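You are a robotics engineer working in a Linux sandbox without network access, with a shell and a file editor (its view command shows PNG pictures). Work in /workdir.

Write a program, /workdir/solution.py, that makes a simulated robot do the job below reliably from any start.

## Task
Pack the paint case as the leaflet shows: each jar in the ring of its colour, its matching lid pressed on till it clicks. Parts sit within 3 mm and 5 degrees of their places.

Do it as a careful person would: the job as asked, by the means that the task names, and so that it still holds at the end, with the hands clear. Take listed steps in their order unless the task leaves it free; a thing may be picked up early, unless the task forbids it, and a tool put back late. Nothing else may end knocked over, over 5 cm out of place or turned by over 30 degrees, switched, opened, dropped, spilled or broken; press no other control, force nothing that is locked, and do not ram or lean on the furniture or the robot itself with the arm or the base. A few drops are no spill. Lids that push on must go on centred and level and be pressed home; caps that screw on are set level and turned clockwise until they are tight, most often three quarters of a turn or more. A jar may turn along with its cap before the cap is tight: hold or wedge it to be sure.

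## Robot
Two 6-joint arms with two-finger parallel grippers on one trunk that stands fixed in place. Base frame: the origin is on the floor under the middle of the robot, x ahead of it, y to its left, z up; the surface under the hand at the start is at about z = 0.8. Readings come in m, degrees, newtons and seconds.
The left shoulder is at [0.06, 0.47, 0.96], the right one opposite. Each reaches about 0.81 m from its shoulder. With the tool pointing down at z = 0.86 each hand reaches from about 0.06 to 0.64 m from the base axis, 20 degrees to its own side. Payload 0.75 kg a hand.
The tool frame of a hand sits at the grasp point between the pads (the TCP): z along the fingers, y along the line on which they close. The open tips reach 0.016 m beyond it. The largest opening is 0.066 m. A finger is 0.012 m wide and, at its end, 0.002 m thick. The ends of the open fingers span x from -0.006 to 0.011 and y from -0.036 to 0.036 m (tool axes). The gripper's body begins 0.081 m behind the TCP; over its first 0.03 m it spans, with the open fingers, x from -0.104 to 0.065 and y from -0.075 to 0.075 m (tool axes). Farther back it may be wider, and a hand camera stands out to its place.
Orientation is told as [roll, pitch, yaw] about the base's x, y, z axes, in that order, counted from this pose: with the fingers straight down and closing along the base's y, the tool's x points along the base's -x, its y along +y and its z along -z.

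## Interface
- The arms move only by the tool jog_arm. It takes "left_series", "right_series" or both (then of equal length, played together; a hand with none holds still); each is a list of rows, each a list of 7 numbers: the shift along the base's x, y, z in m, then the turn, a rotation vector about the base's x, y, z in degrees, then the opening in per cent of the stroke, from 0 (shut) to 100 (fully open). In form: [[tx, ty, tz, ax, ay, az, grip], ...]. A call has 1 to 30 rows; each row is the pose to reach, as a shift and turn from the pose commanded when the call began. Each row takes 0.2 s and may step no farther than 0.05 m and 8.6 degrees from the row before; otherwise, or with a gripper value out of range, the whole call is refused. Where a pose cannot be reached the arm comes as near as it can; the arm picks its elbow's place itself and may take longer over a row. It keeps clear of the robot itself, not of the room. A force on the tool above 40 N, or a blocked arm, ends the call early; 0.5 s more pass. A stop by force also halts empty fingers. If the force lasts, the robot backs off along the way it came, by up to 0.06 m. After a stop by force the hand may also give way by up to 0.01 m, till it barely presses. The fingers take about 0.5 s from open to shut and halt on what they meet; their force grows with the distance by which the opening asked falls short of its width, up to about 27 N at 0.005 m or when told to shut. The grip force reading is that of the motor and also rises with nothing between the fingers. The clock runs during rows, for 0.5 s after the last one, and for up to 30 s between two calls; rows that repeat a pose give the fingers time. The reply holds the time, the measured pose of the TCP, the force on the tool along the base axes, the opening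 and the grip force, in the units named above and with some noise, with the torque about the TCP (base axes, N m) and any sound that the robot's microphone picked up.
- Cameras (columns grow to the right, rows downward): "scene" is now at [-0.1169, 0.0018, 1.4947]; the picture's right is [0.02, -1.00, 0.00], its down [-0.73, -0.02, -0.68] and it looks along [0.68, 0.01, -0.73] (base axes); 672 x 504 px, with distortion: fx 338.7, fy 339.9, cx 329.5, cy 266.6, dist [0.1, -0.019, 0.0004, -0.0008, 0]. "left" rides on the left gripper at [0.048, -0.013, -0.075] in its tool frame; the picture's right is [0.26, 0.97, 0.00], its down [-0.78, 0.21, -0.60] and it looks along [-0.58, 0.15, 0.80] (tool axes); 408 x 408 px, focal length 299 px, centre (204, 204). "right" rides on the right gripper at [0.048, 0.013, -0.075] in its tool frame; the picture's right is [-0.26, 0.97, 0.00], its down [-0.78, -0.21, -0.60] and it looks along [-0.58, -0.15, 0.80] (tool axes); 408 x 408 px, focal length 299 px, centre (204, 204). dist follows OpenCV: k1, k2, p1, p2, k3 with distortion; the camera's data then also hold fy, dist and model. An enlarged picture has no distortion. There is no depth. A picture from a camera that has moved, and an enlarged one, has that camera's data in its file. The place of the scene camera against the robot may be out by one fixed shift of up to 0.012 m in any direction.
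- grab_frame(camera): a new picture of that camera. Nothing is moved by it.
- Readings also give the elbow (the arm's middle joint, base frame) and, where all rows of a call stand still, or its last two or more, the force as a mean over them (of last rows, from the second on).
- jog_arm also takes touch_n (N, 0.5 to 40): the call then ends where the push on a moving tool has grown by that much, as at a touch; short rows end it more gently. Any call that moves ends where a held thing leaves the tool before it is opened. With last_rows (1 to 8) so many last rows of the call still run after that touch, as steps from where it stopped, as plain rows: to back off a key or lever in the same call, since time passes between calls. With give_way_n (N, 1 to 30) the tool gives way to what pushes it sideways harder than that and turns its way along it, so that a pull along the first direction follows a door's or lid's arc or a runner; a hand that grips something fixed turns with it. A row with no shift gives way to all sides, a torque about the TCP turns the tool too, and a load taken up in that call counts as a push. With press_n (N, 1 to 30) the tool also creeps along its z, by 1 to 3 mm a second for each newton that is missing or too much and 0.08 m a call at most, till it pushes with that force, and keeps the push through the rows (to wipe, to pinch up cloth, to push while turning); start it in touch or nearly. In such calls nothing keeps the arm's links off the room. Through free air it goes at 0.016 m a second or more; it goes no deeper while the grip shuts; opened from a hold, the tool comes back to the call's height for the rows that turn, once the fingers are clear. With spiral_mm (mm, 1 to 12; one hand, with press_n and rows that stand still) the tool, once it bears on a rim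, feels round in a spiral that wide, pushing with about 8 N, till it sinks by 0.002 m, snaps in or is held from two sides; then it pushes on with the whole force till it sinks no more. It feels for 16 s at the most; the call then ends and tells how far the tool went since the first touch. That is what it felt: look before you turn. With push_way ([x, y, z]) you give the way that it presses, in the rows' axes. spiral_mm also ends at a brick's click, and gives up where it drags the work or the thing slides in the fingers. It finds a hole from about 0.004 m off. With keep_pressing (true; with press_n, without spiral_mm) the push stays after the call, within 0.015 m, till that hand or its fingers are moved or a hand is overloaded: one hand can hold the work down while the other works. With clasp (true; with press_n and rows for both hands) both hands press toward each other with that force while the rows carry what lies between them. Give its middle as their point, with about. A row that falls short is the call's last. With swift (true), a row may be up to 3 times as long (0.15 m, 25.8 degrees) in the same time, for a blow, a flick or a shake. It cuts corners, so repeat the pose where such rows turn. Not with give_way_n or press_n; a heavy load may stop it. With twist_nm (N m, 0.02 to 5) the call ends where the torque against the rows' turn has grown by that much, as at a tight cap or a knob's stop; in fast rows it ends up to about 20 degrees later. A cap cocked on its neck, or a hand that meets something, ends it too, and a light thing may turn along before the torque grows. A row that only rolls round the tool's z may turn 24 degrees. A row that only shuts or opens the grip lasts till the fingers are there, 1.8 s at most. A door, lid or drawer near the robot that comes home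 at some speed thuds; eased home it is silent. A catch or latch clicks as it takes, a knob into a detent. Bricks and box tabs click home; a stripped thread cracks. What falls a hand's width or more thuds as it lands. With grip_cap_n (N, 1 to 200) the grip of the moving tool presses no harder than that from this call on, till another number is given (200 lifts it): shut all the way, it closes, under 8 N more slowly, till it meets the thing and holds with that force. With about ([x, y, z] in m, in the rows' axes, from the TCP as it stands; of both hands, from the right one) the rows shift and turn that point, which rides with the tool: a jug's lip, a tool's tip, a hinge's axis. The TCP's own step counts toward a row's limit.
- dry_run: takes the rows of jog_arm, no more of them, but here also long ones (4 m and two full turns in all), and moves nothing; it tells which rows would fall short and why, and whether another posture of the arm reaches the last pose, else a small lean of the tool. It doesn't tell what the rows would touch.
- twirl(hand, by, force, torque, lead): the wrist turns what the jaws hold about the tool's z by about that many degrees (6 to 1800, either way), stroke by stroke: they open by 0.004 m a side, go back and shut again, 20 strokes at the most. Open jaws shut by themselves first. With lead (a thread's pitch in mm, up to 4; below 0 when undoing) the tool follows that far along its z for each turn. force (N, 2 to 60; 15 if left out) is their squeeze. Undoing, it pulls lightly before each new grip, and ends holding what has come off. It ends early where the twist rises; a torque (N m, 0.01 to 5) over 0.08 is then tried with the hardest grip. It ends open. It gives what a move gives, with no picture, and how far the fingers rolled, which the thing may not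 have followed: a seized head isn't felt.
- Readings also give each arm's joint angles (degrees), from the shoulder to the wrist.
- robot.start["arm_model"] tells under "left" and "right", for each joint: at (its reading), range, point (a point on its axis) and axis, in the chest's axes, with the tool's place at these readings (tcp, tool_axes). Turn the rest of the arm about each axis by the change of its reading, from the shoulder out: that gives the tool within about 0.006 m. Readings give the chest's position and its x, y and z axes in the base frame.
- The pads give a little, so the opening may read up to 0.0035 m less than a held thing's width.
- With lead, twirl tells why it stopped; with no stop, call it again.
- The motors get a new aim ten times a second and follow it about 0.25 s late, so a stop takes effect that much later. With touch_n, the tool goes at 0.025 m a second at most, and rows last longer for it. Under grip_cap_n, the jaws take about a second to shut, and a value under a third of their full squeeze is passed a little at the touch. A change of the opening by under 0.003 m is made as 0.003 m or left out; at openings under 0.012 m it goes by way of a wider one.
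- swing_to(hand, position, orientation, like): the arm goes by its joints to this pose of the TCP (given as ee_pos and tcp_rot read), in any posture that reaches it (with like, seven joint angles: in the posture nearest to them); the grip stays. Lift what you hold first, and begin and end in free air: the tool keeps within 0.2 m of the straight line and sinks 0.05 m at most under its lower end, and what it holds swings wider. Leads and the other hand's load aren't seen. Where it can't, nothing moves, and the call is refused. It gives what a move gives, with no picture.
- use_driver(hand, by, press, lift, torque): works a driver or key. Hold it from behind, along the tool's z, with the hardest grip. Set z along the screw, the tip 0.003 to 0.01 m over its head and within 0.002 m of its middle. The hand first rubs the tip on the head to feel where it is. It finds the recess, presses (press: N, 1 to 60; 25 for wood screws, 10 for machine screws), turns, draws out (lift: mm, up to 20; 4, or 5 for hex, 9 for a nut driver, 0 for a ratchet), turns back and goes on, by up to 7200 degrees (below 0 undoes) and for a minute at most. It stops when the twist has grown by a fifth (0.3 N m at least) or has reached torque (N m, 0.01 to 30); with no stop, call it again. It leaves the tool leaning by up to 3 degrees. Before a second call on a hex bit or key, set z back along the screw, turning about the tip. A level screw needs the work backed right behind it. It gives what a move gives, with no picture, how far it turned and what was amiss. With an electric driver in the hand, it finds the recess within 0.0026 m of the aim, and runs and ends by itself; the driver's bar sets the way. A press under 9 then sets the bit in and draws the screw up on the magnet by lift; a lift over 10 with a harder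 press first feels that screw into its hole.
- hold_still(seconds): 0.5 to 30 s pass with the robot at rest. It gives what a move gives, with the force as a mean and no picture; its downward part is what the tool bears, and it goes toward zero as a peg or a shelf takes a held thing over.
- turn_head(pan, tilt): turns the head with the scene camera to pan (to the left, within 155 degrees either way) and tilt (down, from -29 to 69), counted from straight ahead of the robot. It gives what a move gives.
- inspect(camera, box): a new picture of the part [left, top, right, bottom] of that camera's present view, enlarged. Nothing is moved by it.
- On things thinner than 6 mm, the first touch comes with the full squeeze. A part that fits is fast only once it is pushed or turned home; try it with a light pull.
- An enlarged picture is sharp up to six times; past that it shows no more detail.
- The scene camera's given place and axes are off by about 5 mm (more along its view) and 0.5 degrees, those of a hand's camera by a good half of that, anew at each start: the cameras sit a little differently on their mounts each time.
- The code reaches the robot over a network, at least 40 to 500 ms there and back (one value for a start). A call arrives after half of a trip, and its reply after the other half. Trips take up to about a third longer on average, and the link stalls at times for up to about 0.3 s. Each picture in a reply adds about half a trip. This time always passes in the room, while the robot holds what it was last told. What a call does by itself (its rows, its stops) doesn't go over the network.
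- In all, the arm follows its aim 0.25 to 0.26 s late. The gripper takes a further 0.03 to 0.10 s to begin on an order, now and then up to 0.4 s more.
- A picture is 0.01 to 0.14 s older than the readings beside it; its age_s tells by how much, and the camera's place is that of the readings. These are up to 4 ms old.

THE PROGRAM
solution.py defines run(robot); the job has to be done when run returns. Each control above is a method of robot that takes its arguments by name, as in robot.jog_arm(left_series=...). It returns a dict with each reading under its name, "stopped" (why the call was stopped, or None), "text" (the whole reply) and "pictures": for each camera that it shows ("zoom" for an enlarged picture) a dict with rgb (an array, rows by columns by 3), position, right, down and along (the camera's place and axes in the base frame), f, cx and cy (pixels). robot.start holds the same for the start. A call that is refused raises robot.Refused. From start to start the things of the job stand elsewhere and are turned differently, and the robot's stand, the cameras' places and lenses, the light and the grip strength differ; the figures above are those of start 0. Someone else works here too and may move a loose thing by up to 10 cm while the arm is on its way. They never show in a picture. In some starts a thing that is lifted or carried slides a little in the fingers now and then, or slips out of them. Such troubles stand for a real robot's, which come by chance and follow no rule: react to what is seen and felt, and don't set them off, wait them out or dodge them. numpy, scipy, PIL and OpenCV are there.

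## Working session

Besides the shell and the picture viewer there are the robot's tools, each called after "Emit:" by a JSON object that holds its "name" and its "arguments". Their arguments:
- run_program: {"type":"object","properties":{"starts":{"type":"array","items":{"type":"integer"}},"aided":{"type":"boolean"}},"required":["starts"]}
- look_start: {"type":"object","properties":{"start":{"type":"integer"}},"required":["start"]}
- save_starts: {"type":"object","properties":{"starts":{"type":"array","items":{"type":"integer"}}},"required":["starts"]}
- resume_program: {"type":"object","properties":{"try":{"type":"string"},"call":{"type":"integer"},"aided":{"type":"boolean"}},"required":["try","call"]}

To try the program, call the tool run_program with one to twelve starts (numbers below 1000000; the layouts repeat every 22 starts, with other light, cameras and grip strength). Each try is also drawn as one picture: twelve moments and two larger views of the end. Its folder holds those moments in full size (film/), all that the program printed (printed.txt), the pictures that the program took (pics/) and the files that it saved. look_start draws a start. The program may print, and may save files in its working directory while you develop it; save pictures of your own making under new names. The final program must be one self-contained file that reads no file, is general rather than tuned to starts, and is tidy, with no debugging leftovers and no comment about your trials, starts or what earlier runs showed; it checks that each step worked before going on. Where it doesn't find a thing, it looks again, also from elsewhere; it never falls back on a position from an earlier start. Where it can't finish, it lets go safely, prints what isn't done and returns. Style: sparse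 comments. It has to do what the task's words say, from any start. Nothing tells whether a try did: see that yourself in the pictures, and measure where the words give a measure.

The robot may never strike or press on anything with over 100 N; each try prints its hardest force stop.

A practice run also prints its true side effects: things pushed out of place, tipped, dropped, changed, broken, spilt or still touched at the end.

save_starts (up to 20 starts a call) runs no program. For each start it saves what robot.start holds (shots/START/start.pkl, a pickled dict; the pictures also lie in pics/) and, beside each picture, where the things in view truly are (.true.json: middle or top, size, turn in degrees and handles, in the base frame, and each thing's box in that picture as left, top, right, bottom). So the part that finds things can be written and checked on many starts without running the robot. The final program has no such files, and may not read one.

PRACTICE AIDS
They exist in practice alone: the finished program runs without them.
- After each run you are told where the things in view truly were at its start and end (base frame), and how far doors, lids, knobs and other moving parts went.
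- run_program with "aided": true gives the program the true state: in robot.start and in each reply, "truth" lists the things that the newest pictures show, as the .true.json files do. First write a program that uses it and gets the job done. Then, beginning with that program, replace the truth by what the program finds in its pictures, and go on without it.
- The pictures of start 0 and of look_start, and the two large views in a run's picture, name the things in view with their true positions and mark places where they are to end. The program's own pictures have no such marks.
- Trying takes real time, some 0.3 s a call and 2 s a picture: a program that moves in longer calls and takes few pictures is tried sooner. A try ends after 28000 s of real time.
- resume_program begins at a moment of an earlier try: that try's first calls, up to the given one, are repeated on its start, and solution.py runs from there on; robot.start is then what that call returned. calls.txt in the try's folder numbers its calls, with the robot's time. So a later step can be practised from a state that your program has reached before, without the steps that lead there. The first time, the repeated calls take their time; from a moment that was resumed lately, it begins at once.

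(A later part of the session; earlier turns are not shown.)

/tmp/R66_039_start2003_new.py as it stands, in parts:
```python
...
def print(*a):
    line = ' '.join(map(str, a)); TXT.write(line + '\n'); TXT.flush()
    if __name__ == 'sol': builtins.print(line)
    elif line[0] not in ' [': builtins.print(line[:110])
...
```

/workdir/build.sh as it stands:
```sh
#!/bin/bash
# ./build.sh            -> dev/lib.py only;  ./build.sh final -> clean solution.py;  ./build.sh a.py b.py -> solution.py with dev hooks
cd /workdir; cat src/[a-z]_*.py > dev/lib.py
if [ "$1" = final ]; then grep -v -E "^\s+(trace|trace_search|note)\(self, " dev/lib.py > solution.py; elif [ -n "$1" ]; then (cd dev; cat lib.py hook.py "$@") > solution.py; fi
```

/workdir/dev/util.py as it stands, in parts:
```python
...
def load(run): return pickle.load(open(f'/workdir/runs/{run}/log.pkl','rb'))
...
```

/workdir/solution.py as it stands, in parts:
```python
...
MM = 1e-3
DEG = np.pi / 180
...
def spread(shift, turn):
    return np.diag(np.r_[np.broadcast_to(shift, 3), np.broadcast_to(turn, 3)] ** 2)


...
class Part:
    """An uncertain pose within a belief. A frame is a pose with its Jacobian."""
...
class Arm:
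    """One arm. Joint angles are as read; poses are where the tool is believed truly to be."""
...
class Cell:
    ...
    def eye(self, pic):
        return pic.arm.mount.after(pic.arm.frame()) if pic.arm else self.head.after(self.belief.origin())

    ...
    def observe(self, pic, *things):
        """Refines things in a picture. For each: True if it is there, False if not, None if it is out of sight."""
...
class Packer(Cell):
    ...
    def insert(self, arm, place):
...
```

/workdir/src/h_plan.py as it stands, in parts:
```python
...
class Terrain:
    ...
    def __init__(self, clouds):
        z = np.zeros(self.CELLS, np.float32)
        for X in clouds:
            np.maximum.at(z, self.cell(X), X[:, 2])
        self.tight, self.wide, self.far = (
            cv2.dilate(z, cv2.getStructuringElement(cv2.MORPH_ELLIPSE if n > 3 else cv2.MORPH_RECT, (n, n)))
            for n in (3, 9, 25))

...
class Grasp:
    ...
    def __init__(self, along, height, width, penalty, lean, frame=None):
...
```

```bash
cd /workdir; python3 - <<'E'
import pickle,sys
L=pickle.load(open('runs/054_start2045/log.pkl','rb'))
for t in L[0][2]['truth']:
    if any(w in t['name'] for w in ('soap','lid')): print(t['name'],t['centre'],t['tilt'])
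sys.path.insert(0,'/workdir/dev'); from ed import sub
sub('f','''    def __init__(self, robot, name, belief):
        self.robot, self.name, self.belief = robot, name, belief
        self.side = -1 if name == 'left' else 1
        self.base = Part(belief, np.eye(4), spread(1 * MM, .1 * DEG))
''','''    def __init__(self, robot, name, belief, base):
        self.robot, self.name, self.belief, self.base = robot, name, belief, base
        self.side = -1 if name == 'left' else 1
''')
sub('i','''        self.arms = [Arm(robot, name, self.belief) for name in ('left', 'right')]
''','''        # Places are kept as the scene camera shows them, so its error is learnt as one in the place of the base.
        base = Part(self.belief, np.eye(4), spread(np.array([12, 10, 1]) * MM, np.array([.1, .1, .6]) * DEG))
        self.arms = [Arm(robot, name, self.belief, base) for name in ('left', 'right')]
''')
sub('j','''            sightings += bool(self.observe(pic, self.case)[0])
''','''            if not sightings:  # the first correction is too large for one linear step
                doubts = self.belief.P.copy()
                self.observe(pic, self.case)
                self.belief.P = doubts
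            sightings += bool(self.observe(pic, self.case)[0])
''')
E
./build.sh final; python3 dev/unused.py; diff solution.py keep/final_051.py; awk 'length>120' solution.py | wc -l; cat src/h_plan.py | sed -n 1,183p
```

```text
pink brush soap [0.248, -0.348, 0.834] 18
white jar lid [0.327, 0.554, 0.812] 20
yellow jar lid [0.299, 0.366, 0.814] 0
red jar lid [0.356, 0.257, 0.814] 0
unused def run
stored never loaded set()
undefined set()
long [] lines 2342
925,926c925,926
<     def __init__(self, robot, name, belief, base):
<         self.robot, self.name, self.belief, self.base = robot, name, belief, base
---
>     def __init__(self, robot, name, belief):
>         self.robot, self.name, self.belief = robot, name, belief
927a928
>         self.base = Part(belief, np.eye(4), spread(1 * MM, .1 * DEG))
1366,1368c1367
<         # Places are kept as the scene camera shows them, so its error is learnt as one in the place of the base.
<         base = Part(self.belief, np.eye(4), spread(np.array([12, 10, 1]) * MM, np.array([.1, .1, .6]) * DEG))
<         self.arms = [Arm(robot, name, self.belief, base) for name in ('left', 'right')]
---
>         self.arms = [Arm(robot, name, self.belief) for name in ('left', 'right')]
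1823,1826d1821
<             if not sightings:  # the first correction is too large for one linear step
<                 doubts = self.belief.P.copy()
<                 self.observe(pic, self.case)
<                 self.belief.P = doubts
0


# ---------------------------------------------------------------- planning

NEVER, BLOCKED, ROLLING, HANDOVER, CROWDED, RELAY = 1e3, 70, 24, 8, 6, 3
TAKE, LET_GO, PASSING = 6 * MM, 4 * MM, 11 * MM
LEANS = np.array([0] + [sign * a for a in (8, 16, 24, 32, 40, 48, 56, 70, 80, 90, 100, 112) for sign in (1, -1)]) * DEG


class Terrain:
    """The heights of what stands on the table, widened by three margins."""
    CELL, LAYER, CORNER, CELLS = 2 * MM, 15 * MM, np.array([0, -.9]), np.array([480, 900])

    def __init__(self, clouds):
        z = np.zeros(self.CELLS, np.float32)
        for X in clouds:
            np.maximum.at(z, self.cell(X), X[:, 2])
        self.tight, self.wide, self.far = (
            cv2.dilate(z, cv2.getStructuringElement(cv2.MORPH_ELLIPSE if n > 3 else cv2.MORPH_RECT, (n, n)))
            for n in (3, 9, 25))

    def cell(self, X):
        ij = ((X[..., :2] - self.CORNER) / self.CELL).astype(int)
        return tuple(np.moveaxis(np.clip(ij, 0, self.CELLS - 1), -1, 0))

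    def depth(self):
        """For each layer of height, how far sideways a cell lies inside what stands there."""
        return np.array([cv2.distanceTransform((self.wide > TABLE + k * self.LAYER).astype(np.uint8), cv2.DIST_L2, 3)
                         for k in range(8)]) * self.CELL

    def shortfall(self, X):
        """How much higher these points would have to be to clear all that stands near them."""
        return (np.maximum(self.far[self.cell(X)], TABLE + .03) - X[..., 2]).max()

    def cost(self, T, width, ground):
        """How badly the gripper crowds things at these poses."""
        P = hand_points(width)
        X = P @ T[:, :3, :3].transpose(0, 2, 1) + T[:, None, :3, 3]
        cell, z, body = self.cell(X), X[..., 2], P[:, 2] < -.065
        hard = np.where(body, self.wide[cell] + 3 * MM, self.tight[cell]) - z
        layer = np.clip((z - TABLE) / self.LAYER, 0, 7).astype(int)
        hard = np.minimum(hard, self.depth[(layer, *cell)] - 5 * MM * ~body)
        soft = np.where(body, self.far[cell] + 12 * MM, self.wide[cell] + 2 * MM) - z
        low = (ground + np.where(body, 12 * MM, 1 * MM) - z).max(1)
        hard = np.maximum(hard.max(1), 3 * low)
        return (ramp(soft.max(1), 0, 10 * MM) * 1.5 + ramp(low, -1.5 * MM, 0) * .3 + (low > 2.5 * MM) * NEVER
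                + (hard > 0) * (CROWDED + 1000 * hard))


def strain(arm, T):
    """How awkward these tool poses are for an arm."""
    q, span = arm.solve(T)
    inside = ((q > RANGES[:, 0] + 5 * DEG) & (q < RANGES[:, 1] - 5 * DEG)).all(-1)
    ok = inside & (span < STRETCH - .002) & (span > .22) & (q[..., 4] > 10 * DEG) & (abs(q[..., 3]) < 130 * DEG)
    lean = np.arccos(np.clip(-T[..., 2, 2], -1, 1))
    return (NEVER * ~ok + 1.5 * ramp(span, .545, STRETCH) ** 2 + 2 * ramp(q[..., 4], 35 * DEG, 10 * DEG) ** 2
            + .3 * (q[..., 5] / np.pi) ** 2 + (q[..., 5] / np.pi) ** 8 + .4 * (lean / (30 * DEG)) ** 2)


def backed(T, distance):
    return shifted(T, -T[..., :3, 2] * distance)


def spins(thing):
    n = thing.turns or 36
    return np.array([pose(rz(2 * np.pi * k / n)) for k in range(n)])


def levelled(thing, B):
    """A round thing's pose, turned about its axis so that its y lies level."""
    return B if thing.turns or slant(B) < DEG else B @ pose(rz(heading(B[2])))


def ground_under(thing, B):
    """How high the wood beside a resting thing may be: one that leans does so on a board's edge."""
    lowest = carry(B, thing.shape.cloud)[:, 2].min()
    if thing.kind == 'divider':
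        return min(lowest, TABLE + BOARD) - 2 * MM
    return lowest + (BOARD - MM) * (slant(B) > 7 * DEG)


class Grasp:
    """A way to hold a thing, but for a turn about the thing's axis. A frame makes it one for a fallen thing."""

    def __init__(self, along, height, width, penalty, lean, frame=None):
        R = pointing(0, lean)
        self.tool = pose(R, np.array([along, 0, height]) * MM - R @ PINCH)
        self.width, self.makeshift = width * MM, frame is not None
        if self.makeshift:
            self.tool = frame @ self.tool
        self.cost = penalty + .3 * min(abs(lean) / (30 * DEG), 2) ** 2


def ease(arm, T, opening, terrain, ground):
    """The cost of bringing the gripper to each of these poses."""
    cost = np.maximum(strain(arm, T), strain(arm, raised(backed(T, 25 * MM), 20 * MM)) - .5) + 3 * T[..., 2, 1] ** 2
    ok = cost < NEVER
    if ok.any():
        cost[ok] += terrain.cost(T[ok], min(opening, OPEN), ground)
    return cost


def reluctance(thing, T):
    """The cost of turning the tool in a way that has gone wrong with this thing before."""
    return sum(1.2 * ramp((T[..., :3, :3] * S[:3, :3]).sum((-2, -1)), 2.2, 3) for S in thing.shunned[-3:])


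def rate(arm, thing, B, margin, terrain):
    """The cost of each grasp, in each of its spins, of a thing that rests at B; and the tool's poses."""
    tools = levelled(thing, B) @ spins(thing) @ np.array([g.tool for g in thing.grips])[:, None]
    widths, costs = np.array([g.width for g in thing.grips]), np.zeros(tools.shape[:2])
    for width in set(widths):
        costs[widths == width] = ease(arm, tools[widths == width], width + 2 * margin, terrain, ground_under(thing, B))
    return costs + reluctance(thing, tools), tools


def best_stop(arm, stops, terrain):
    """Of some poses with their tolls, the cheapest for the thing as it is held: its cost, number and spin."""
    thing = arm.load
    opening, total = arm.width + 2 * LET_GO, np.zeros((len(stops), len(spins(thing))))
    for k, (B, toll) in enumerate(stops):
        T = B @ spins(thing) @ inv(thing.value)
        total[k] = toll + reluctance(thing, T) + ease(arm, T, opening, terrain, ground_under(thing, B) - 1.5 * MM)
    stop, spin = np.unravel_index(total.argmin(), total.shape)
    return total.min(), stop, spins(thing)[spin]


class Route:
    """The cheapest way for a thing to the first of some stops; at the others it may be set down and taken anew."""

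    def __init__(self, arms, thing, stops, terrain):
        self.arms, self.thing, self.stops, self.terrain = arms, thing, stops, terrain
        self.own = np.array([g.cost for g in thing.grips])
        rates = np.array([[rate(arm, thing, B, LET_GO, terrain)[0].min(1) for arm in arms] for B, _ in stops])
        tolls = np.array([toll for _, toll in stops])
        self.resting = np.where(np.arange(len(stops)) == 0, 0, np.inf)
        for _ in range(4):
            self.held = (rates + self.resting[:, None, None]).min(0)
            self.resting[1:] = (tolls + (rates + self.own + self.held).min((1, 2)))[1:]
        toll = HANDOVER if thing.kind == 'divider' else HANDOVER + 2 * CROWDED if thing.reversible else np.inf
        in_the_way = np.array([thing.reversible and g.tool[2, 2] < .3 for g in thing.grips])
        for _ in range(2):
            self.by_hand = (self.own + self.held).min(1)[::-1] + toll
            self.held = np.minimum(self.held, self.by_hand[:, None] + NEVER * in_the_way)

    def start(self):
        """The cost of the whole way from where the thing rests, the arm that takes it and the grasp's number."""
        total = self.own + self.held + [rate(arm, self.thing, self.thing.pose, TAKE, self.terrain)[0].min(1)
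                                        for arm in self.arms]
        a, g = np.unravel_index(total.argmin(), total.shape)
        return total.min(), self.arms[a], g

    def next_stop(self, arm):
        return best_stop(arm, [(B, rest) for (B, _), rest in zip(self.stops, self.resting)], self.terrain)

    def meeting(self, giver, taker):
        """A pose in the air at which the thing can change hands; the taker's tool in its frame, and the width there."""
        thing, hold, goal = self.thing, inv(self.thing.value), self.stops[0][0]
        if thing.shape.round:
            turns = [rx(roll * DEG) @ S[:3, :3] for roll in (65, 90, 115) for S in spins(thing)[::3]]
        else:
            turns = [ry(pitch * DEG) @ rx(roll * DEG) for pitch in (-15, 0, 15) for roll in (-45, -25, 0, 25, 45)]
        places = np.array([pose(rz(yaw * DEG) @ R, (x, y, TABLE + .19 + .04 * thing.shape.round))
                           for yaw in range(0, 360, 15) for R in turns for x in (.32, .4, .46) for y in (-.05, .05)])

        def effort(arm, T, opening):
            return ease(arm, T, opening, self.terrain, TABLE + .1) + strain(arm, backed(T, 70 * MM)) / 4

        giving = effort(giver, places @ hold, OPEN)
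        giving += 3 * ramp(goal[0, 3] - places[:, 0, 3], .05, .2)  # over the table, in case it slips
        easiest = np.argsort(giving)[:400]
        places, giving = places[easiest], giving[easiest]
        hand, found = KDTree(carry(hold, hand_points(giver.width + 2 * TAKE))), []
        for grasp, onward in zip(thing.grips, self.own + self.held[self.arms.index(taker)]):
            opening = min(grasp.width + 2 * PASSING, OPEN)
            for tool in () if grasp.makeshift else spins(thing)[::1 + 2 * thing.shape.round] @ grasp.tool:
                clear = hand.query(carry(tool, hand_points(opening)))[0].min()
                if clear > (18 if thing.shape.round else 24) * MM:
                    costs = (giving + effort(taker, places @ tool, opening) + reluctance(thing, places @ tool)
                             + onward + 2 * ramp(clear, 45 * MM, 24 * MM))
                    found += [(costs[k], places[k], tool, grasp.width) for k in [costs.argmin()] if costs[k] < BLOCKED]
        return min(found, key=lambda f: f[0])[1:] if found else None
```

Emit:
{"name": "run_program", "arguments": {"starts": [2045]}}

```text
start 2045: the program ran to its end; ended at 848 s after 583 calls; force stops 0; side effects: none; picture: runs/055_start2045/film.png
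truly, at the start (base frame, m): beech paint case middle [0.396, 0.06, 0.817], turned -89.0 degrees; white pigment jar middle [0.366, 0.313, 0.831], turned -95.0 degrees; yellow pigment jar middle [0.439, 0.36, 0.831], turned -25.0 degrees; red pigment jar middle [0.455, 0.495, 0.831], turned -44.0 degrees; green pigment jar middle [0.42, 0.288, 0.831], turned -86.0 degrees; blue pigment jar middle [0.393, 0.53, 0.831], turned 77.0 degrees; black pigment jar middle [0.444, 0.416, 0.831], turned -176.0 degrees; pale divider middle [0.392, -0.241, 0.828], turned -88.0 degrees; dark divider middle [0.442, -0.24, 0.828], turned -88.0 degrees; teal stone muller middle [0.391, -0.367, 0.844], turned 86.0 degrees; brown binder bottle middle [0.328, -0.213, 0.851], turned -31.0 degrees; white mixing cup middle [0.315, -0.364, 0.836], turned -88.0 degrees; pink brush soap middle [0.248, -0.348, 0.834], turned -87.0 degrees; white jar lid middle [0.327, 0.554, 0.812], turned 100.0 degrees; yellow jar lid middle [0.299, 0.366, 0.814], turned -102.0 degrees; red jar lid middle [0.356, 0.257, 0.814], turned -89.0 degrees
truly, at the end (base frame, m): beech paint case middle [0.396, 0.06, 0.817], turned -89.0 degrees; white pigment jar middle [0.425, 0.18, 0.832], turned -114.0 degrees; yellow pigment jar middle [0.427, 0.123, 0.832], turned -34.0 degrees; red pigment jar middle [0.428, 0.065, 0.832], turned -103.0 degrees; green pigment jar middle [0.362, 0.179, 0.832], turned -115.0 degrees; blue pigment jar middle [0.363, 0.122, 0.832], turned 19.0 degrees; black pigment jar middle [0.365, 0.063, 0.832], turned 136.0 degrees; pale divider middle [0.397, -0.034, 0.829], turned -89.0 degrees; dark divider middle [0.397, -0.034, 0.829], turned -179.0 degrees; teal stone muller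 middle [0.432, -0.001, 0.845], turned 127.0 degrees; brown binder bottle middle [0.433, -0.064, 0.852], turned -19.0 degrees; white mixing cup middle [0.361, -0.002, 0.837], turned -47.0 degrees; pink brush soap middle [0.363, -0.066, 0.838], turned 1.0 degrees; white jar lid middle [0.425, 0.18, 0.852], turned -25.0 degrees; yellow jar lid middle [0.427, 0.123, 0.852], turned -120.0 degrees; red jar lid middle [0.428, 0.065, 0.852], turned -32.0 degrees
The case is packed.
```

```bash
cd /workdir; cp solution.py keep/final_055.py; rm -rf keep/src_055; cp -r src keep/src_055; cat dev/ends.py dev/endpic.py
```

```text
import sys,numpy as np
sys.path.insert(0,'/workdir/dev'); from final_off import *
names=list(G)[:8]+list(TOOLS)
for l in open(sys.argv[1]):
    a,b=l.split('|'); s,x,y,yaw=a.split(); v=np.array(b.split(),float).reshape(-1,2)
    T={n:dict(centre=p) for n,p in zip(names,v)}; T['beech paint case']=dict(centre=np.array([x,y],float),yaw=float(yaw))
    o,r=offs(T); print(s,*o,'tools',np.hypot(*o.T),f'rms rest {r:.1f}')
import sys,glob,os,cv2,numpy as np
ims=[]
for run in sys.argv[1:]:
    fs=sorted(glob.glob(f'/workdir/runs/{run}/pics/*_zoom.png'),key=lambda f:int(os.path.basename(f).split('_')[0]))
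    im=cv2.imread(fs[-1]); h,w=im.shape[:2]; im=im[int(h*.22):int(h*.80),int(w*.06):int(w*.94)]
    im=cv2.resize(im,(960,int(960*im.shape[0]/im.shape[1])),interpolation=cv2.INTER_CUBIC)
    cv2.putText(im,run,(4,20),0,.7,(0,255,255),2); ims.append(im)
if len(ims)%2: ims.append(ims[0]*0)
cv2.imwrite('/tmp/m.jpg',np.vstack([np.hstack(ims[i:i+2]) for i in range(0,len(ims),2)]),[1,92])
```

Emit:
{"name": "run_program", "arguments": {"starts": [2055,2056,2057,2058,2059,2060,2061,2062,2063,2065,2066,2067]}}

```text
start 2055: the program ran to its end; ended at 835 s after 579 calls; force stops 0; side effects: none; picture: runs/056_start2055/film.png
truly, at the start (base frame, m): beech paint case middle [0.36, -0.041, 0.817], turned -90.0 degrees; white pigment jar middle [0.383, 0.319, 0.831], turned -89.0 degrees; yellow pigment jar middle [0.472, 0.234, 0.831], turned -125.0 degrees; red pigment jar middle [0.451, 0.392, 0.831], turned -89.0 degrees; green pigment jar middle [0.457, 0.176, 0.831], turned -89.0 degrees; blue pigment jar middle [0.381, 0.391, 0.831], turned -89.0 degrees; black pigment jar middle [0.47, 0.313, 0.831], turned 171.0 degrees; pale divider middle [0.423, -0.311, 0.828], turned -90.0 degrees; dark divider middle [0.473, -0.311, 0.828], turned -90.0 degrees; teal stone muller middle [0.444, -0.436, 0.844], turned -90.0 degrees; brown binder bottle middle [0.294, -0.407, 0.851], turned 11.0 degrees; white mixing cup middle [0.377, -0.437, 0.836], turned -149.0 degrees; pink brush soap middle [0.367, -0.353, 0.837], turned 15.0 degrees; white jar lid middle [0.31, 0.415, 0.814], turned 94.0 degrees; yellow jar lid middle [0.315, 0.245, 0.814], turned -89.0 degrees; red jar lid middle [0.356, 0.181, 0.814], turned -94.0 degrees
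truly, at the end (base frame, m): beech paint case middle [0.36, -0.041, 0.817], turned -90.0 degrees; white pigment jar middle [0.391, 0.08, 0.832], turned -107.0 degrees; yellow pigment jar middle [0.391, 0.022, 0.832], turned -154.0 degrees; red pigment jar middle [0.392, -0.037, 0.832], turned -127.0 degrees; green pigment jar middle [0.327, 0.079, 0.832], turned -99.0 degrees; blue pigment jar middle [0.327, 0.021, 0.832], turned -138.0 degrees; black pigment jar middle [0.328, -0.037, 0.832], turned 133.0 degrees; pale divider middle [0.361, -0.134, 0.829], turned -90.0 degrees; dark divider middle [0.36, -0.134, 0.829], turned -180.0 degrees; teal stone muller middle [0.395, -0.103, 0.845], turned -45.0 degrees; brown binder bottle middle [0.396, -0.165, 0.852], turned 42.0 degrees; white mixing cup middle [0.326, -0.104, 0.837], turned -98.0 degrees; pink brush soap middle [0.326, -0.166, 0.838], turned 90.0 degrees; white jar lid middle [0.391, 0.08, 0.852], turned 47.0 degrees; yellow jar lid middle [0.391, 0.022, 0.852], turned -32.0 degrees; red jar lid middle [0.392, -0.037, 0.852], turned -8.0 degrees
The case is packed.

start 2056: the program ran to its end; ended at 1061 s after 593 calls; force stops 0; side effects: none; picture: runs/056_start2056/film.png
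truly, at the start (base frame, m): beech paint case middle [0.402, -0.045, 0.817], turned -85.0 degrees; white pigment jar middle [0.383, 0.31, 0.831], turned 138.0 degrees; yellow pigment jar middle [0.459, 0.258, 0.831], turned -86.0 degrees; red pigment jar middle [0.478, 0.42, 0.831], turned -169.0 degrees; green pigment jar middle [0.464, 0.186, 0.831], turned -86.0 degrees; blue pigment jar middle [0.408, 0.395, 0.831], turned 8.0 degrees; black pigment jar middle [0.453, 0.329, 0.831], turned -86.0 degrees; pale divider middle [0.402, -0.328, 0.828], turned -92.0 degrees; dark divider middle [0.452, -0.33, 0.828], turned -92.0 degrees; teal stone muller middle [0.433, -0.468, 0.844], turned 106.0 degrees; brown binder bottle middle [0.331, -0.292, 0.851], turned -14.0 degrees; white mixing cup middle [0.275, -0.465, 0.836], turned 124.0 degrees; pink brush soap middle [0.286, -0.354, 0.837], turned -1.0 degrees; white jar lid middle [0.291, 0.42, 0.814], turned 100.0 degrees; yellow jar lid middle [0.319, 0.248, 0.814], turned -86.0 degrees; red jar lid middle [0.394, 0.181, 0.814], turned -86.0 degrees
truly, at the end (base frame, m): beech paint case middle [0.402, -0.045, 0.817], turned -85.0 degrees; white pigment jar middle [0.423, 0.077, 0.832], turned 114.0 degrees; yellow pigment jar middle [0.428, 0.02, 0.832], turned -121.0 degrees; red pigment jar middle [0.433, -0.039, 0.832], turned 94.0 degrees; green pigment jar middle [0.359, 0.072, 0.832], turned -111.0 degrees; blue pigment jar middle [0.364, 0.014, 0.832], turned -27.0 degrees; black pigment jar middle [0.37, -0.044, 0.832], turned -104.0 degrees; pale divider middle [0.41, -0.138, 0.829], turned -85.0 degrees; dark divider middle [0.41, -0.138, 0.829], turned -175.0 degrees; teal stone muller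 middle [0.441, -0.104, 0.845], turned 141.0 degrees; brown binder bottle middle [0.449, -0.166, 0.852], turned -8.0 degrees; white mixing cup middle [0.372, -0.111, 0.837], turned -169.0 degrees; pink brush soap middle [0.379, -0.172, 0.838], turned 95.0 degrees; white jar lid middle [0.423, 0.077, 0.852], turned 57.0 degrees; yellow jar lid middle [0.428, 0.02, 0.852], turned -34.0 degrees; red jar lid middle [0.433, -0.039, 0.852], turned -10.0 degrees
The case is packed.

start 2057: the program ran to its end; ended at 1187 s after 690 calls; force stops 0; side effects: none; picture: runs/056_start2057/film.png
truly, at the start (base frame, m): beech paint case middle [0.444, 0.008, 0.817], turned -91.0 degrees; white pigment jar middle [0.457, 0.381, 0.831], turned -3.0 degrees; yellow pigment jar middle [0.562, 0.304, 0.831], turned -156.0 degrees; red pigment jar middle [0.607, 0.428, 0.818], turned 74.0 degrees; green pigment jar middle [0.571, 0.24, 0.831], turned 162.0 degrees; blue pigment jar middle [0.513, 0.459, 0.831], turned -127.0 degrees; black pigment jar middle [0.54, 0.384, 0.831], turned -90.0 degrees; pale divider middle [0.502, -0.265, 0.828], turned -87.0 degrees; dark divider middle [0.552, -0.263, 0.828], turned -87.0 degrees; teal stone muller middle [0.502, -0.384, 0.844], turned 104.0 degrees; brown binder bottle middle [0.441, -0.212, 0.851], turned -76.0 degrees; white mixing cup middle [0.404, -0.486, 0.822], turned 176.0 degrees; pink brush soap middle [0.388, -0.285, 0.837], turned -115.0 degrees; white jar lid middle [0.406, 0.503, 0.812], turned 35.0 degrees; yellow jar lid middle [0.36, 0.284, 0.812], turned 47.0 degrees; red jar lid middle [0.47, 0.24, 0.814], turned -90.0 degrees
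truly, at the end (base frame, m): beech paint case middle [0.444, 0.008, 0.817], turned -91.0 degrees; white pigment jar middle [0.476, 0.128, 0.832], turned -43.0 degrees; yellow pigment jar middle [0.476, 0.07, 0.832], turned -174.0 degrees; red pigment jar middle [0.476, 0.012, 0.832], turned 52.0 degrees; green pigment jar middle [0.413, 0.129, 0.832], turned 141.0 degrees; blue pigment jar middle [0.412, 0.071, 0.832], turned -175.0 degrees; black pigment jar middle [0.412, 0.013, 0.832], turned -130.0 degrees; pale divider middle [0.443, -0.086, 0.829], turned -91.0 degrees; dark divider middle [0.442, -0.085, 0.829], turned 180.0 degrees; teal stone muller middle [0.477, -0.055, 0.845], turned 144.0 degrees; brown binder bottle middle [0.477, -0.117, 0.852], turned -66.0 degrees; white mixing cup middle [0.41, -0.055, 0.837], turned -13.0 degrees; pink brush soap middle [0.407, -0.115, 0.838], turned -91.0 degrees; white jar lid middle [0.476, 0.128, 0.852], turned -93.0 degrees; yellow jar lid middle [0.476, 0.07, 0.852], turned -135.0 degrees; red jar lid middle [0.476, 0.012, 0.852], turned -141.0 degrees
The case is packed.

start 2058: the program ran to its end; ended at 1003 s after 628 calls; force stops 0; side effects: none; picture: runs/056_start2058/film.png
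truly, at the start (base frame, m): beech paint case middle [0.396, -0.039, 0.817], turned -78.0 degrees; white pigment jar middle [0.375, 0.34, 0.831], turned -91.0 degrees; yellow pigment jar middle [0.444, 0.266, 0.831], turned -91.0 degrees; red pigment jar middle [0.454, 0.441, 0.831], turned 172.0 degrees; green pigment jar middle [0.46, 0.178, 0.831], turned 133.0 degrees; blue pigment jar middle [0.362, 0.431, 0.831], turned 67.0 degrees; black pigment jar middle [0.445, 0.338, 0.831], turned -91.0 degrees; pale divider middle [0.414, -0.326, 0.828], turned -88.0 degrees; dark divider middle [0.464, -0.324, 0.828], turned -88.0 degrees; teal stone muller middle [0.393, -0.48, 0.844], turned -33.0 degrees; brown binder bottle middle [0.333, -0.278, 0.851], turned -88.0 degrees; white mixing cup middle [0.316, -0.481, 0.836], turned 114.0 degrees; pink brush soap middle [0.312, -0.388, 0.837], turned 177.0 degrees; white jar lid middle [0.307, 0.413, 0.814], turned -91.0 degrees; yellow jar lid middle [0.265, 0.286, 0.812], turned -13.0 degrees; red jar lid middle [0.353, 0.213, 0.814], turned 16.0 degrees
truly, at the end (base frame, m): beech paint case middle [0.396, -0.039, 0.817], turned -78.0 degrees; white pigment jar middle [0.402, 0.085, 0.832], turned -119.0 degrees; yellow pigment jar middle [0.414, 0.029, 0.832], turned -119.0 degrees; red pigment jar middle [0.426, -0.028, 0.832], turned 165.0 degrees; green pigment jar middle [0.339, 0.072, 0.832], turned 116.0 degrees; blue pigment jar middle [0.351, 0.015, 0.832], turned 21.0 degrees; black pigment jar middle [0.363, -0.041, 0.832], turned -90.0 degrees; pale divider middle [0.415, -0.131, 0.829], turned -78.0 degrees; dark divider middle [0.415, -0.13, 0.829], turned -168.0 degrees; teal stone muller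 middle [0.442, -0.093, 0.845], turned 40.0 degrees; brown binder bottle middle [0.456, -0.152, 0.852], turned -76.0 degrees; white mixing cup middle [0.374, -0.107, 0.837], turned -174.0 degrees; pink brush soap middle [0.387, -0.168, 0.838], turned -78.0 degrees; white jar lid middle [0.402, 0.085, 0.852], turned -126.0 degrees; yellow jar lid middle [0.414, 0.029, 0.852], turned 109.0 degrees; red jar lid middle [0.426, -0.028, 0.852], turned 86.0 degrees
The case is packed.

start 2059: the program ran to its end; ended at 1279 s after 692 calls; force stops 0; side effects: none; picture: runs/056_start2059/film.png
truly, at the start (base frame, m): beech paint case middle [0.456, -0.047, 0.817], turned -88.0 degrees; white pigment jar middle [0.466, 0.356, 0.831], turned -112.0 degrees; yellow pigment jar middle [0.618, 0.301, 0.818], turned -86.0 degrees; red pigment jar middle [0.537, 0.437, 0.831], turned 33.0 degrees; green pigment jar middle [0.606, 0.198, 0.818], turned -92.0 degrees; blue pigment jar middle [0.462, 0.434, 0.831], turned -2.0 degrees; black pigment jar middle [0.531, 0.351, 0.831], turned -79.0 degrees; pale divider middle [0.5, -0.325, 0.828], turned -90.0 degrees; dark divider middle [0.55, -0.325, 0.828], turned -90.0 degrees; teal stone muller middle [0.533, -0.5, 0.841], turned -141.0 degrees; brown binder bottle middle [0.398, -0.348, 0.851], turned -134.0 degrees; white mixing cup middle [0.351, -0.464, 0.832], turned -126.0 degrees; pink brush soap middle [0.351, -0.279, 0.834], turned 103.0 degrees; white jar lid middle [0.391, 0.449, 0.813], turned 133.0 degrees; yellow jar lid middle [0.39, 0.28, 0.814], turned -173.0 degrees; red jar lid middle [0.47, 0.19, 0.814], turned -90.0 degrees
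truly, at the end (base frame, m): beech paint case middle [0.456, -0.047, 0.817], turned -88.0 degrees; white pigment jar middle [0.483, 0.074, 0.832], turned -134.0 degrees; yellow pigment jar middle [0.485, 0.016, 0.832], turned 2.0 degrees; red pigment jar middle [0.487, -0.042, 0.832], turned -57.0 degrees; green pigment jar middle [0.419, 0.071, 0.832], turned -109.0 degrees; blue pigment jar middle [0.421, 0.014, 0.832], turned -61.0 degrees; black pigment jar middle [0.424, -0.044, 0.832], turned -106.0 degrees; pale divider middle [0.459, -0.14, 0.829], turned -88.0 degrees; dark divider middle [0.459, -0.141, 0.829], turned -178.0 degrees; teal stone muller middle [0.494, -0.108, 0.845], turned -36.0 degrees; brown binder bottle middle [0.496, -0.17, 0.852], turned -102.0 degrees; white mixing cup middle [0.423, -0.11, 0.837], turned -45.0 degrees; pink brush soap middle [0.426, -0.173, 0.838], turned -178.0 degrees; white jar lid middle [0.483, 0.074, 0.852], turned 4.0 degrees; yellow jar lid middle [0.485, 0.016, 0.852], turned 115.0 degrees; red jar lid middle [0.487, -0.042, 0.852], turned -148.0 degrees
The case is packed.

start 2060: the program ran to its end; ended at 1145 s after 616 calls; force stops 0; side effects: none; picture: runs/056_start2060/film.png
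truly, at the start (base frame, m): beech paint case middle [0.369, -0.138, 0.817], turned -92.0 degrees; white pigment jar middle [0.398, 0.234, 0.831], turned -95.0 degrees; yellow pigment jar middle [0.461, 0.157, 0.831], turned -95.0 degrees; red pigment jar middle [0.475, 0.316, 0.831], turned 171.0 degrees; green pigment jar middle [0.459, 0.068, 0.831], turned -144.0 degrees; blue pigment jar middle [0.404, 0.306, 0.831], turned -95.0 degrees; black pigment jar middle [0.461, 0.255, 0.831], turned -77.0 degrees; pale divider middle [0.407, -0.434, 0.828], turned -93.0 degrees; dark divider middle [0.457, -0.436, 0.828], turned -93.0 degrees; teal stone muller middle [0.458, -0.58, 0.844], turned -145.0 degrees; brown binder bottle middle [0.349, -0.398, 0.851], turned 61.0 degrees; white mixing cup middle [0.384, -0.541, 0.836], turned 59.0 degrees; pink brush soap middle [0.295, -0.498, 0.837], turned 152.0 degrees; white jar lid middle [0.334, 0.312, 0.814], turned -95.0 degrees; yellow jar lid middle [0.322, 0.169, 0.814], turned -95.0 degrees; red jar lid middle [0.39, 0.104, 0.814], turned -98.0 degrees
truly, at the end (base frame, m): beech paint case middle [0.369, -0.138, 0.817], turned -92.0 degrees; white pigment jar middle [0.404, -0.018, 0.832], turned -107.0 degrees; yellow pigment jar middle [0.402, -0.076, 0.832], turned -105.0 degrees; red pigment jar middle [0.401, -0.136, 0.832], turned 167.0 degrees; green pigment jar middle [0.34, -0.017, 0.832], turned -157.0 degrees; blue pigment jar middle [0.339, -0.075, 0.832], turned -118.0 degrees; black pigment jar middle [0.337, -0.132, 0.832], turned -149.0 degrees; pale divider middle [0.365, -0.231, 0.829], turned -92.0 degrees; dark divider middle [0.365, -0.231, 0.829], turned 178.0 degrees; teal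 stone muller middle [0.401, -0.201, 0.845], turned -98.0 degrees; brown binder bottle middle [0.399, -0.263, 0.852], turned 78.0 degrees; white mixing cup middle [0.332, -0.198, 0.837], turned 117.0 degrees; pink brush soap middle [0.329, -0.261, 0.838], turned -92.0 degrees; white jar lid middle [0.404, -0.018, 0.852], turned -27.0 degrees; yellow jar lid middle [0.402, -0.076, 0.852], turned -58.0 degrees; red jar lid middle [0.401, -0.136, 0.852], turned -122.0 degrees
The case is packed.

start 2061: the program ran to its end; ended at 1260 s after 736 calls; force stops 0; side effects: none; picture: runs/056_start2061/film.png
truly, at the start (base frame, m): beech paint case middle [0.53, 0.06, 0.817], turned -90.0 degrees; white pigment jar middle [0.52, 0.434, 0.831], turned -90.0 degrees; yellow pigment jar middle [0.59, 0.362, 0.831], turned -90.0 degrees; red pigment jar middle [0.611, 0.52, 0.831], turned 60.0 degrees; green pigment jar middle [0.59, 0.29, 0.831], turned -90.0 degrees; blue pigment jar middle [0.503, 0.527, 0.831], turned 89.0 degrees; black pigment jar middle [0.572, 0.421, 0.831], turned -79.0 degrees; pale divider middle [0.555, -0.224, 0.828], turned -89.0 degrees; dark divider middle [0.605, -0.223, 0.828], turned -89.0 degrees; teal stone muller middle [0.536, -0.402, 0.84], turned -6.0 degrees; brown binder bottle middle [0.44, -0.14, 0.851], turned 10.0 degrees; white mixing cup middle [0.458, -0.373, 0.836], turned 89.0 degrees; pink brush soap middle [0.452, -0.253, 0.837], turned 118.0 degrees; white jar lid middle [0.45, 0.506, 0.814], turned -90.0 degrees; yellow jar lid middle [0.422, 0.36, 0.814], turned 57.0 degrees; red jar lid middle [0.521, 0.26, 0.814], turned 1.0 degrees
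truly, at the end (base frame, m): beech paint case middle [0.529, 0.06, 0.817], turned -90.0 degrees; white pigment jar middle [0.561, 0.18, 0.832], turned -120.0 degrees; yellow pigment jar middle [0.562, 0.121, 0.832], turned -130.0 degrees; red pigment jar middle [0.562, 0.064, 0.832], turned 9.0 degrees; green pigment jar middle [0.498, 0.18, 0.832], turned -114.0 degrees; blue pigment jar middle [0.497, 0.122, 0.832], turned 36.0 degrees; black pigment jar middle [0.497, 0.064, 0.832], turned -120.0 degrees; pale divider middle [0.529, -0.034, 0.829], turned -90.0 degrees; dark divider middle [0.53, -0.034, 0.829], turned 180.0 degrees; teal stone muller middle [0.562, -0.002, 0.845], turned 113.0 degrees; brown binder bottle middle [0.565, -0.064, 0.852], turned 40.0 degrees; white mixing cup middle [0.494, -0.002, 0.837], turned 168.0 degrees; pink brush soap middle [0.494, -0.064, 0.838], turned 180.0 degrees; white jar lid middle [0.561, 0.18, 0.852], turned -160.0 degrees; yellow jar lid middle [0.562, 0.121, 0.852], turned 86.0 degrees; red jar lid middle [0.562, 0.064, 0.852], turned 9.0 degrees
The case is packed.

start 2062: the program ran to its end; ended at 317 s after 114 calls; force stops 0; side effects: pc top is still touched; picture: runs/056_start2062/film.png
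truly, at the start (base frame, m): beech paint case middle [0.342, -0.077, 0.817], turned -91.0 degrees; white pigment jar middle [0.387, 0.311, 0.831], turned 149.0 degrees; yellow pigment jar middle [0.46, 0.231, 0.831], turned -79.0 degrees; red pigment jar middle [0.504, 0.384, 0.827], turned -49.0 degrees; green pigment jar middle [0.43, 0.149, 0.831], turned -94.0 degrees; blue pigment jar middle [0.39, 0.388, 0.831], turned 52.0 degrees; black pigment jar middle [0.44, 0.293, 0.831], turned -94.0 degrees; pale divider middle [0.4, -0.375, 0.828], turned -90.0 degrees; dark divider middle [0.45, -0.375, 0.828], turned -90.0 degrees; teal stone muller middle [0.462, -0.493, 0.844], turned 55.0 degrees; brown binder bottle middle [0.383, -0.52, 0.851], turned -82.0 degrees; white mixing cup middle [0.249, -0.337, 0.832], turned -70.0 degrees; pink brush soap middle [0.268, -0.456, 0.837], turned -24.0 degrees; white jar lid middle [0.268, 0.373, 0.813], turned -10.0 degrees; yellow jar lid middle [0.277, 0.245, 0.814], turned -105.0 degrees; red jar lid middle [0.36, 0.154, 0.814], turned -94.0 degrees
truly, at the end (base frame, m): beech paint case middle [0.342, -0.077, 0.817], turned -91.0 degrees; white pigment jar middle [0.387, 0.311, 0.831], turned 149.0 degrees; yellow pigment jar middle [0.46, 0.231, 0.831], turned -79.0 degrees; red pigment jar middle [0.504, 0.384, 0.827], turned -49.0 degrees; green pigment jar middle [0.43, 0.149, 0.831], turned -94.0 degrees; blue pigment jar middle [0.39, 0.388, 0.831], turned 52.0 degrees; black pigment jar middle [0.44, 0.293, 0.831], turned -94.0 degrees; pale divider middle [0.34, -0.17, 0.829], turned -91.0 degrees; dark divider middle [0.32, 0.487, 1.105], turned 0.0 degrees; teal stone muller middle [0.462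, -0.493, 0.844], turned 55.0 degrees; brown binder bottle middle [0.383, -0.52, 0.851], turned -82.0 degrees; white mixing cup middle [0.249, -0.337, 0.832], turned -70.0 degrees; pink brush soap middle [0.268, -0.456, 0.837], turned -24.0 degrees; white jar lid middle [0.268, 0.373, 0.813], turned -10.0 degrees; yellow jar lid middle [0.277, 0.245, 0.814], turned -105.0 degrees; red jar lid middle [0.36, 0.154, 0.814], turned -94.0 degrees
the right arm was stopped: stopped in row 4 (right hand): the held thing left the tool; the commanded pose is now the measured one
the dark divider has to be taken in another way
the dark divider has to be taken in another way
the dark divider has to be taken in another way
the dark divider has to be taken in another way
the dark divider has to be taken in another way
the dark divider has to be taken in another way
the dark divider has to be taken in another way
the dark divider has to be taken in another way
the dark divider has to be taken in another way
the dark divider has to be taken in another way
the dark divider has to be taken in another way
Not done: dark divider, muller, bottle, cup, soap, white jar, yellow jar, red jar, green jar, blue jar, black jar, white lid, yellow lid, red lid, green lid, blue lid, black lid

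start 2063: the program ran to its end; ended at 987 s after 635 calls; force stops 0; side effects: none; picture: runs/056_start2063/film.png
truly, at the start (base frame, m): beech paint case middle [0.407, 0.055, 0.817], turned -89.0 degrees; white pigment jar middle [0.369, 0.458, 0.831], turned 115.0 degrees; yellow pigment jar middle [0.441, 0.368, 0.831], turned -93.0 degrees; red pigment jar middle [0.456, 0.531, 0.831], turned -179.0 degrees; green pigment jar middle [0.504, 0.272, 0.818], turned -95.0 degrees; blue pigment jar middle [0.387, 0.531, 0.831], turned -165.0 degrees; black pigment jar middle [0.429, 0.435, 0.831], turned 58.0 degrees; pale divider middle [0.408, -0.227, 0.828], turned -97.0 degrees; dark divider middle [0.457, -0.233, 0.828], turned -97.0 degrees; teal stone muller middle [0.436, -0.391, 0.844], turned 6.0 degrees; brown binder bottle middle [0.369, -0.154, 0.851], turned 113.0 degrees; white mixing cup middle [0.331, -0.361, 0.836], turned -36.0 degrees; pink brush soap middle [0.343, -0.26, 0.837], turned 115.0 degrees; white jar lid middle [0.289, 0.519, 0.814], turned -35.0 degrees; yellow jar lid middle [0.262, 0.37, 0.813], turned 131.0 degrees; red jar lid middle [0.381, 0.27, 0.814], turned -15.0 degrees
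truly, at the end (base frame, m): beech paint case middle [0.407, 0.055, 0.817], turned -89.0 degrees; white pigment jar middle [0.436, 0.177, 0.832], turned 76.0 degrees; yellow pigment jar middle [0.438, 0.119, 0.832], turned -121.0 degrees; red pigment jar middle [0.439, 0.061, 0.832], turned 111.0 degrees; green pigment jar middle [0.373, 0.174, 0.832], turned 161.0 degrees; blue pigment jar middle [0.374, 0.117, 0.832], turned 140.0 degrees; black pigment jar middle [0.374, 0.059, 0.832], turned -1.0 degrees; pale divider middle [0.408, -0.038, 0.829], turned -89.0 degrees; dark divider middle [0.408, -0.038, 0.829], turned -179.0 degrees; teal stone muller middle [0.442, -0.008, 0.845], turned 78.0 degrees; brown binder bottle middle [0.444, -0.068, 0.852], turned 125.0 degrees; white mixing cup middle [0.373, -0.006, 0.837], turned 6.0 degrees; pink brush soap middle [0.374, -0.069, 0.838], turned -179.0 degrees; white jar lid middle [0.436, 0.177, 0.852], turned -93.0 degrees; yellow jar lid middle [0.438, 0.119, 0.852], turned 179.0 degrees; red jar lid middle [0.439, 0.061, 0.852], turned -64.0 degrees
the green lid is not where it was
The case is packed.

start 2065: the program ran to its end; ended at 2970 s after 1546 calls; force stops 1, the hardest at 40 N; side effects: none; picture: runs/056_start2065/film.png
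truly, at the start (base frame, m): beech paint case middle [0.533, -0.095, 0.817], turned -89.0 degrees; white pigment jar middle [0.47, 0.284, 0.831], turned -90.0 degrees; yellow pigment jar middle [0.54, 0.212, 0.831], turned -90.0 degrees; red pigment jar middle [0.557, 0.379, 0.831], turned -116.0 degrees; green pigment jar middle [0.546, 0.108, 0.831], turned 119.0 degrees; blue pigment jar middle [0.47, 0.356, 0.831], turned -90.0 degrees; black pigment jar middle [0.611, 0.322, 0.818], turned 94.0 degrees; pale divider middle [0.506, -0.376, 0.828], turned -84.0 degrees; dark divider middle [0.556, -0.37, 0.828], turned -84.0 degrees; teal stone muller middle [0.511, -0.488, 0.844], turned -118.0 degrees; brown binder bottle middle [0.408, -0.317, 0.851], turned -26.0 degrees; white mixing cup middle [0.423, -0.528, 0.836], turned -102.0 degrees; pink brush soap middle [0.415, -0.407, 0.837], turned 21.0 degrees; white jar lid middle [0.397, 0.378, 0.814], turned -85.0 degrees; yellow jar lid middle [0.363, 0.201, 0.813], turned -73.0 degrees; red jar lid middle [0.47, 0.14, 0.814], turned -90.0 degrees
truly, at the end (base frame, m): beech paint case middle [0.533, -0.096, 0.817], turned -89.0 degrees; white pigment jar middle [0.563, 0.025, 0.832], turned -59.0 degrees; yellow pigment jar middle [0.564, -0.033, 0.832], turned -148.0 degrees; red pigment jar middle [0.565, -0.091, 0.832], turned -150.0 degrees; green pigment jar middle [0.499, 0.025, 0.832], turned 99.0 degrees; blue pigment jar middle [0.506, -0.029, 0.839], turned -38.0 degrees; black pigment jar middle [0.501, -0.092, 0.832], turned 91.0 degrees; pale divider middle [0.534, -0.189, 0.829], turned -89.0 degrees; dark divider middle [0.534, -0.189, 0.829], turned -179.0 degrees; teal stone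 muller middle [0.568, -0.157, 0.845], turned 62.0 degrees; brown binder bottle middle [0.57, -0.218, 0.852], turned -25.0 degrees; white mixing cup middle [0.498, -0.158, 0.837], turned -151.0 degrees; pink brush soap middle [0.5, -0.22, 0.838], turned 91.0 degrees; white jar lid middle [0.563, 0.025, 0.852], turned -3.0 degrees; yellow jar lid middle [0.564, -0.033, 0.852], turned 55.0 degrees; red jar lid middle [0.565, -0.091, 0.852], turned -117.0 degrees
the right arm was stopped: stopped in row 11 (right hand): the held thing left the tool; the commanded pose is now the measured one
something is in the way of the fingers at the muller
the blue lid has to be taken in another way
the blue lid has to be taken in another way
the blue lid is out of reach
the blue lid is not where it was
the blue lid is not where it was
the blue lid is not where it was
the blue lid is not where it was
the blue lid is not where it was
the blue lid is not where it was
row 8 steps farther than a row can; nothing moved
the left arm was stopped: stopped in row 4 (left hand): the force on the tool passed its limit at 40 N (the readings are from after the stop); the commanded pose is now the measured one
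the blue lid has not stayed where it was set down
the fingers found no blue jar
the fingers found no blue jar
the blue jar was not found
the blue jar was not found
the blue jar was not found
the blue jar was not found
the blue jar is not where it was
the blue jar was not found
Not done: blue jar, blue lid

start 2066: the program ran to its end; ended at 951 s after 621 calls; force stops 0; side effects: none; picture: runs/056_start2066/film.png
truly, at the start (base frame, m): beech paint case middle [0.35, -0.101, 0.817], turned -89.0 degrees; white pigment jar middle [0.374, 0.295, 0.831], turned -86.0 degrees; yellow pigment jar middle [0.45, 0.229, 0.831], turned -86.0 degrees; red pigment jar middle [0.461, 0.382, 0.831], turned -174.0 degrees; green pigment jar middle [0.472, 0.128, 0.831], turned 91.0 degrees; blue pigment jar middle [0.384, 0.381, 0.831], turned 18.0 degrees; black pigment jar middle [0.471, 0.289, 0.831], turned 133.0 degrees; pale divider middle [0.419, -0.393, 0.828], turned -91.0 degrees; dark divider middle [0.469, -0.395, 0.828], turned -91.0 degrees; teal stone muller middle [0.287, -0.443, 0.844], turned -106.0 degrees; brown binder bottle middle [0.308, -0.311, 0.851], turned 40.0 degrees; white mixing cup middle [0.286, -0.533, 0.836], turned 3.0 degrees; pink brush soap middle [0.371, -0.443, 0.837], turned -172.0 degrees; white jar lid middle [0.299, 0.362, 0.814], turned -86.0 degrees; yellow jar lid middle [0.302, 0.195, 0.814], turned -76.0 degrees; red jar lid middle [0.386, 0.152, 0.814], turned -86.0 degrees
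truly, at the end (base frame, m): beech paint case middle [0.35, -0.101, 0.817], turned -89.0 degrees; white pigment jar middle [0.379, 0.021, 0.832], turned -104.0 degrees; yellow pigment jar middle [0.381, -0.037, 0.832], turned -115.0 degrees; red pigment jar middle [0.382, -0.096, 0.832], turned 98.0 degrees; green pigment jar middle [0.315, 0.02, 0.832], turned 64.0 degrees; blue pigment jar middle [0.317, -0.039, 0.832], turned -29.0 degrees; black pigment jar middle [0.318, -0.097, 0.832], turned 56.0 degrees; pale divider middle [0.352, -0.194, 0.829], turned 91.0 degrees; dark divider middle [0.352, -0.194, 0.829], turned -179.0 degrees; teal stone muller middle [0.386, -0.161, 0.845], turned -75.0 degrees; brown binder bottle middle [0.389, -0.224, 0.852], turned 51.0 degrees; white mixing cup middle [0.317, -0.163, 0.837], turned 74.0 degrees; pink brush soap middle [0.318, -0.226, 0.838], turned -89.0 degrees; white jar lid middle [0.379, 0.021, 0.852], turned -41.0 degrees; yellow jar lid middle [0.381, -0.037, 0.852], turned -12.0 degrees; red jar lid middle [0.382, -0.096, 0.852], turned -144.0 degrees
The case is packed.

start 2067: the program ran to its end; ended at 1155 s after 634 calls; force stops 0; side effects: none; picture: runs/056_start2067/film.png
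truly, at the start (base frame, m): beech paint case middle [0.396, 0.06, 0.817], turned -89.0 degrees; white pigment jar middle [0.366, 0.313, 0.831], turned -95.0 degrees; yellow pigment jar middle [0.439, 0.36, 0.831], turned -25.0 degrees; red pigment jar middle [0.455, 0.495, 0.831], turned -44.0 degrees; green pigment jar middle [0.42, 0.288, 0.831], turned -86.0 degrees; blue pigment jar middle [0.393, 0.53, 0.831], turned 77.0 degrees; black pigment jar middle [0.444, 0.416, 0.831], turned -176.0 degrees; pale divider middle [0.392, -0.241, 0.828], turned -88.0 degrees; dark divider middle [0.442, -0.24, 0.828], turned -88.0 degrees; teal stone muller middle [0.391, -0.367, 0.844], turned 86.0 degrees; brown binder bottle middle [0.328, -0.213, 0.851], turned -31.0 degrees; white mixing cup middle [0.315, -0.364, 0.836], turned -88.0 degrees; pink brush soap middle [0.248, -0.348, 0.834], turned -87.0 degrees; white jar lid middle [0.327, 0.554, 0.812], turned 100.0 degrees; yellow jar lid middle [0.299, 0.366, 0.814], turned -102.0 degrees; red jar lid middle [0.356, 0.257, 0.814], turned -89.0 degrees
truly, at the end (base frame, m): beech paint case middle [0.396, 0.06, 0.817], turned -89.0 degrees; white pigment jar middle [0.426, 0.181, 0.832], turned -115.0 degrees; yellow pigment jar middle [0.427, 0.122, 0.832], turned -24.0 degrees; red pigment jar middle [0.429, 0.065, 0.832], turned -102.0 degrees; green pigment jar middle [0.362, 0.179, 0.832], turned -115.0 degrees; blue pigment jar middle [0.363, 0.122, 0.832], turned 19.0 degrees; black pigment jar middle [0.365, 0.063, 0.832], turned 146.0 degrees; pale divider middle [0.398, -0.034, 0.829], turned -89.0 degrees; dark divider middle [0.398, -0.034, 0.829], turned -179.0 degrees; teal stone muller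 middle [0.431, -0.001, 0.845], turned 127.0 degrees; brown binder bottle middle [0.435, -0.064, 0.852], turned -20.0 degrees; white mixing cup middle [0.362, -0.003, 0.837], turned -46.0 degrees; pink brush soap middle [0.364, -0.064, 0.838], turned 1.0 degrees; white jar lid middle [0.426, 0.181, 0.852], turned -27.0 degrees; yellow jar lid middle [0.427, 0.122, 0.852], turned -120.0 degrees; red jar lid middle [0.429, 0.065, 0.852], turned -16.0 degrees
The case is packed.
```

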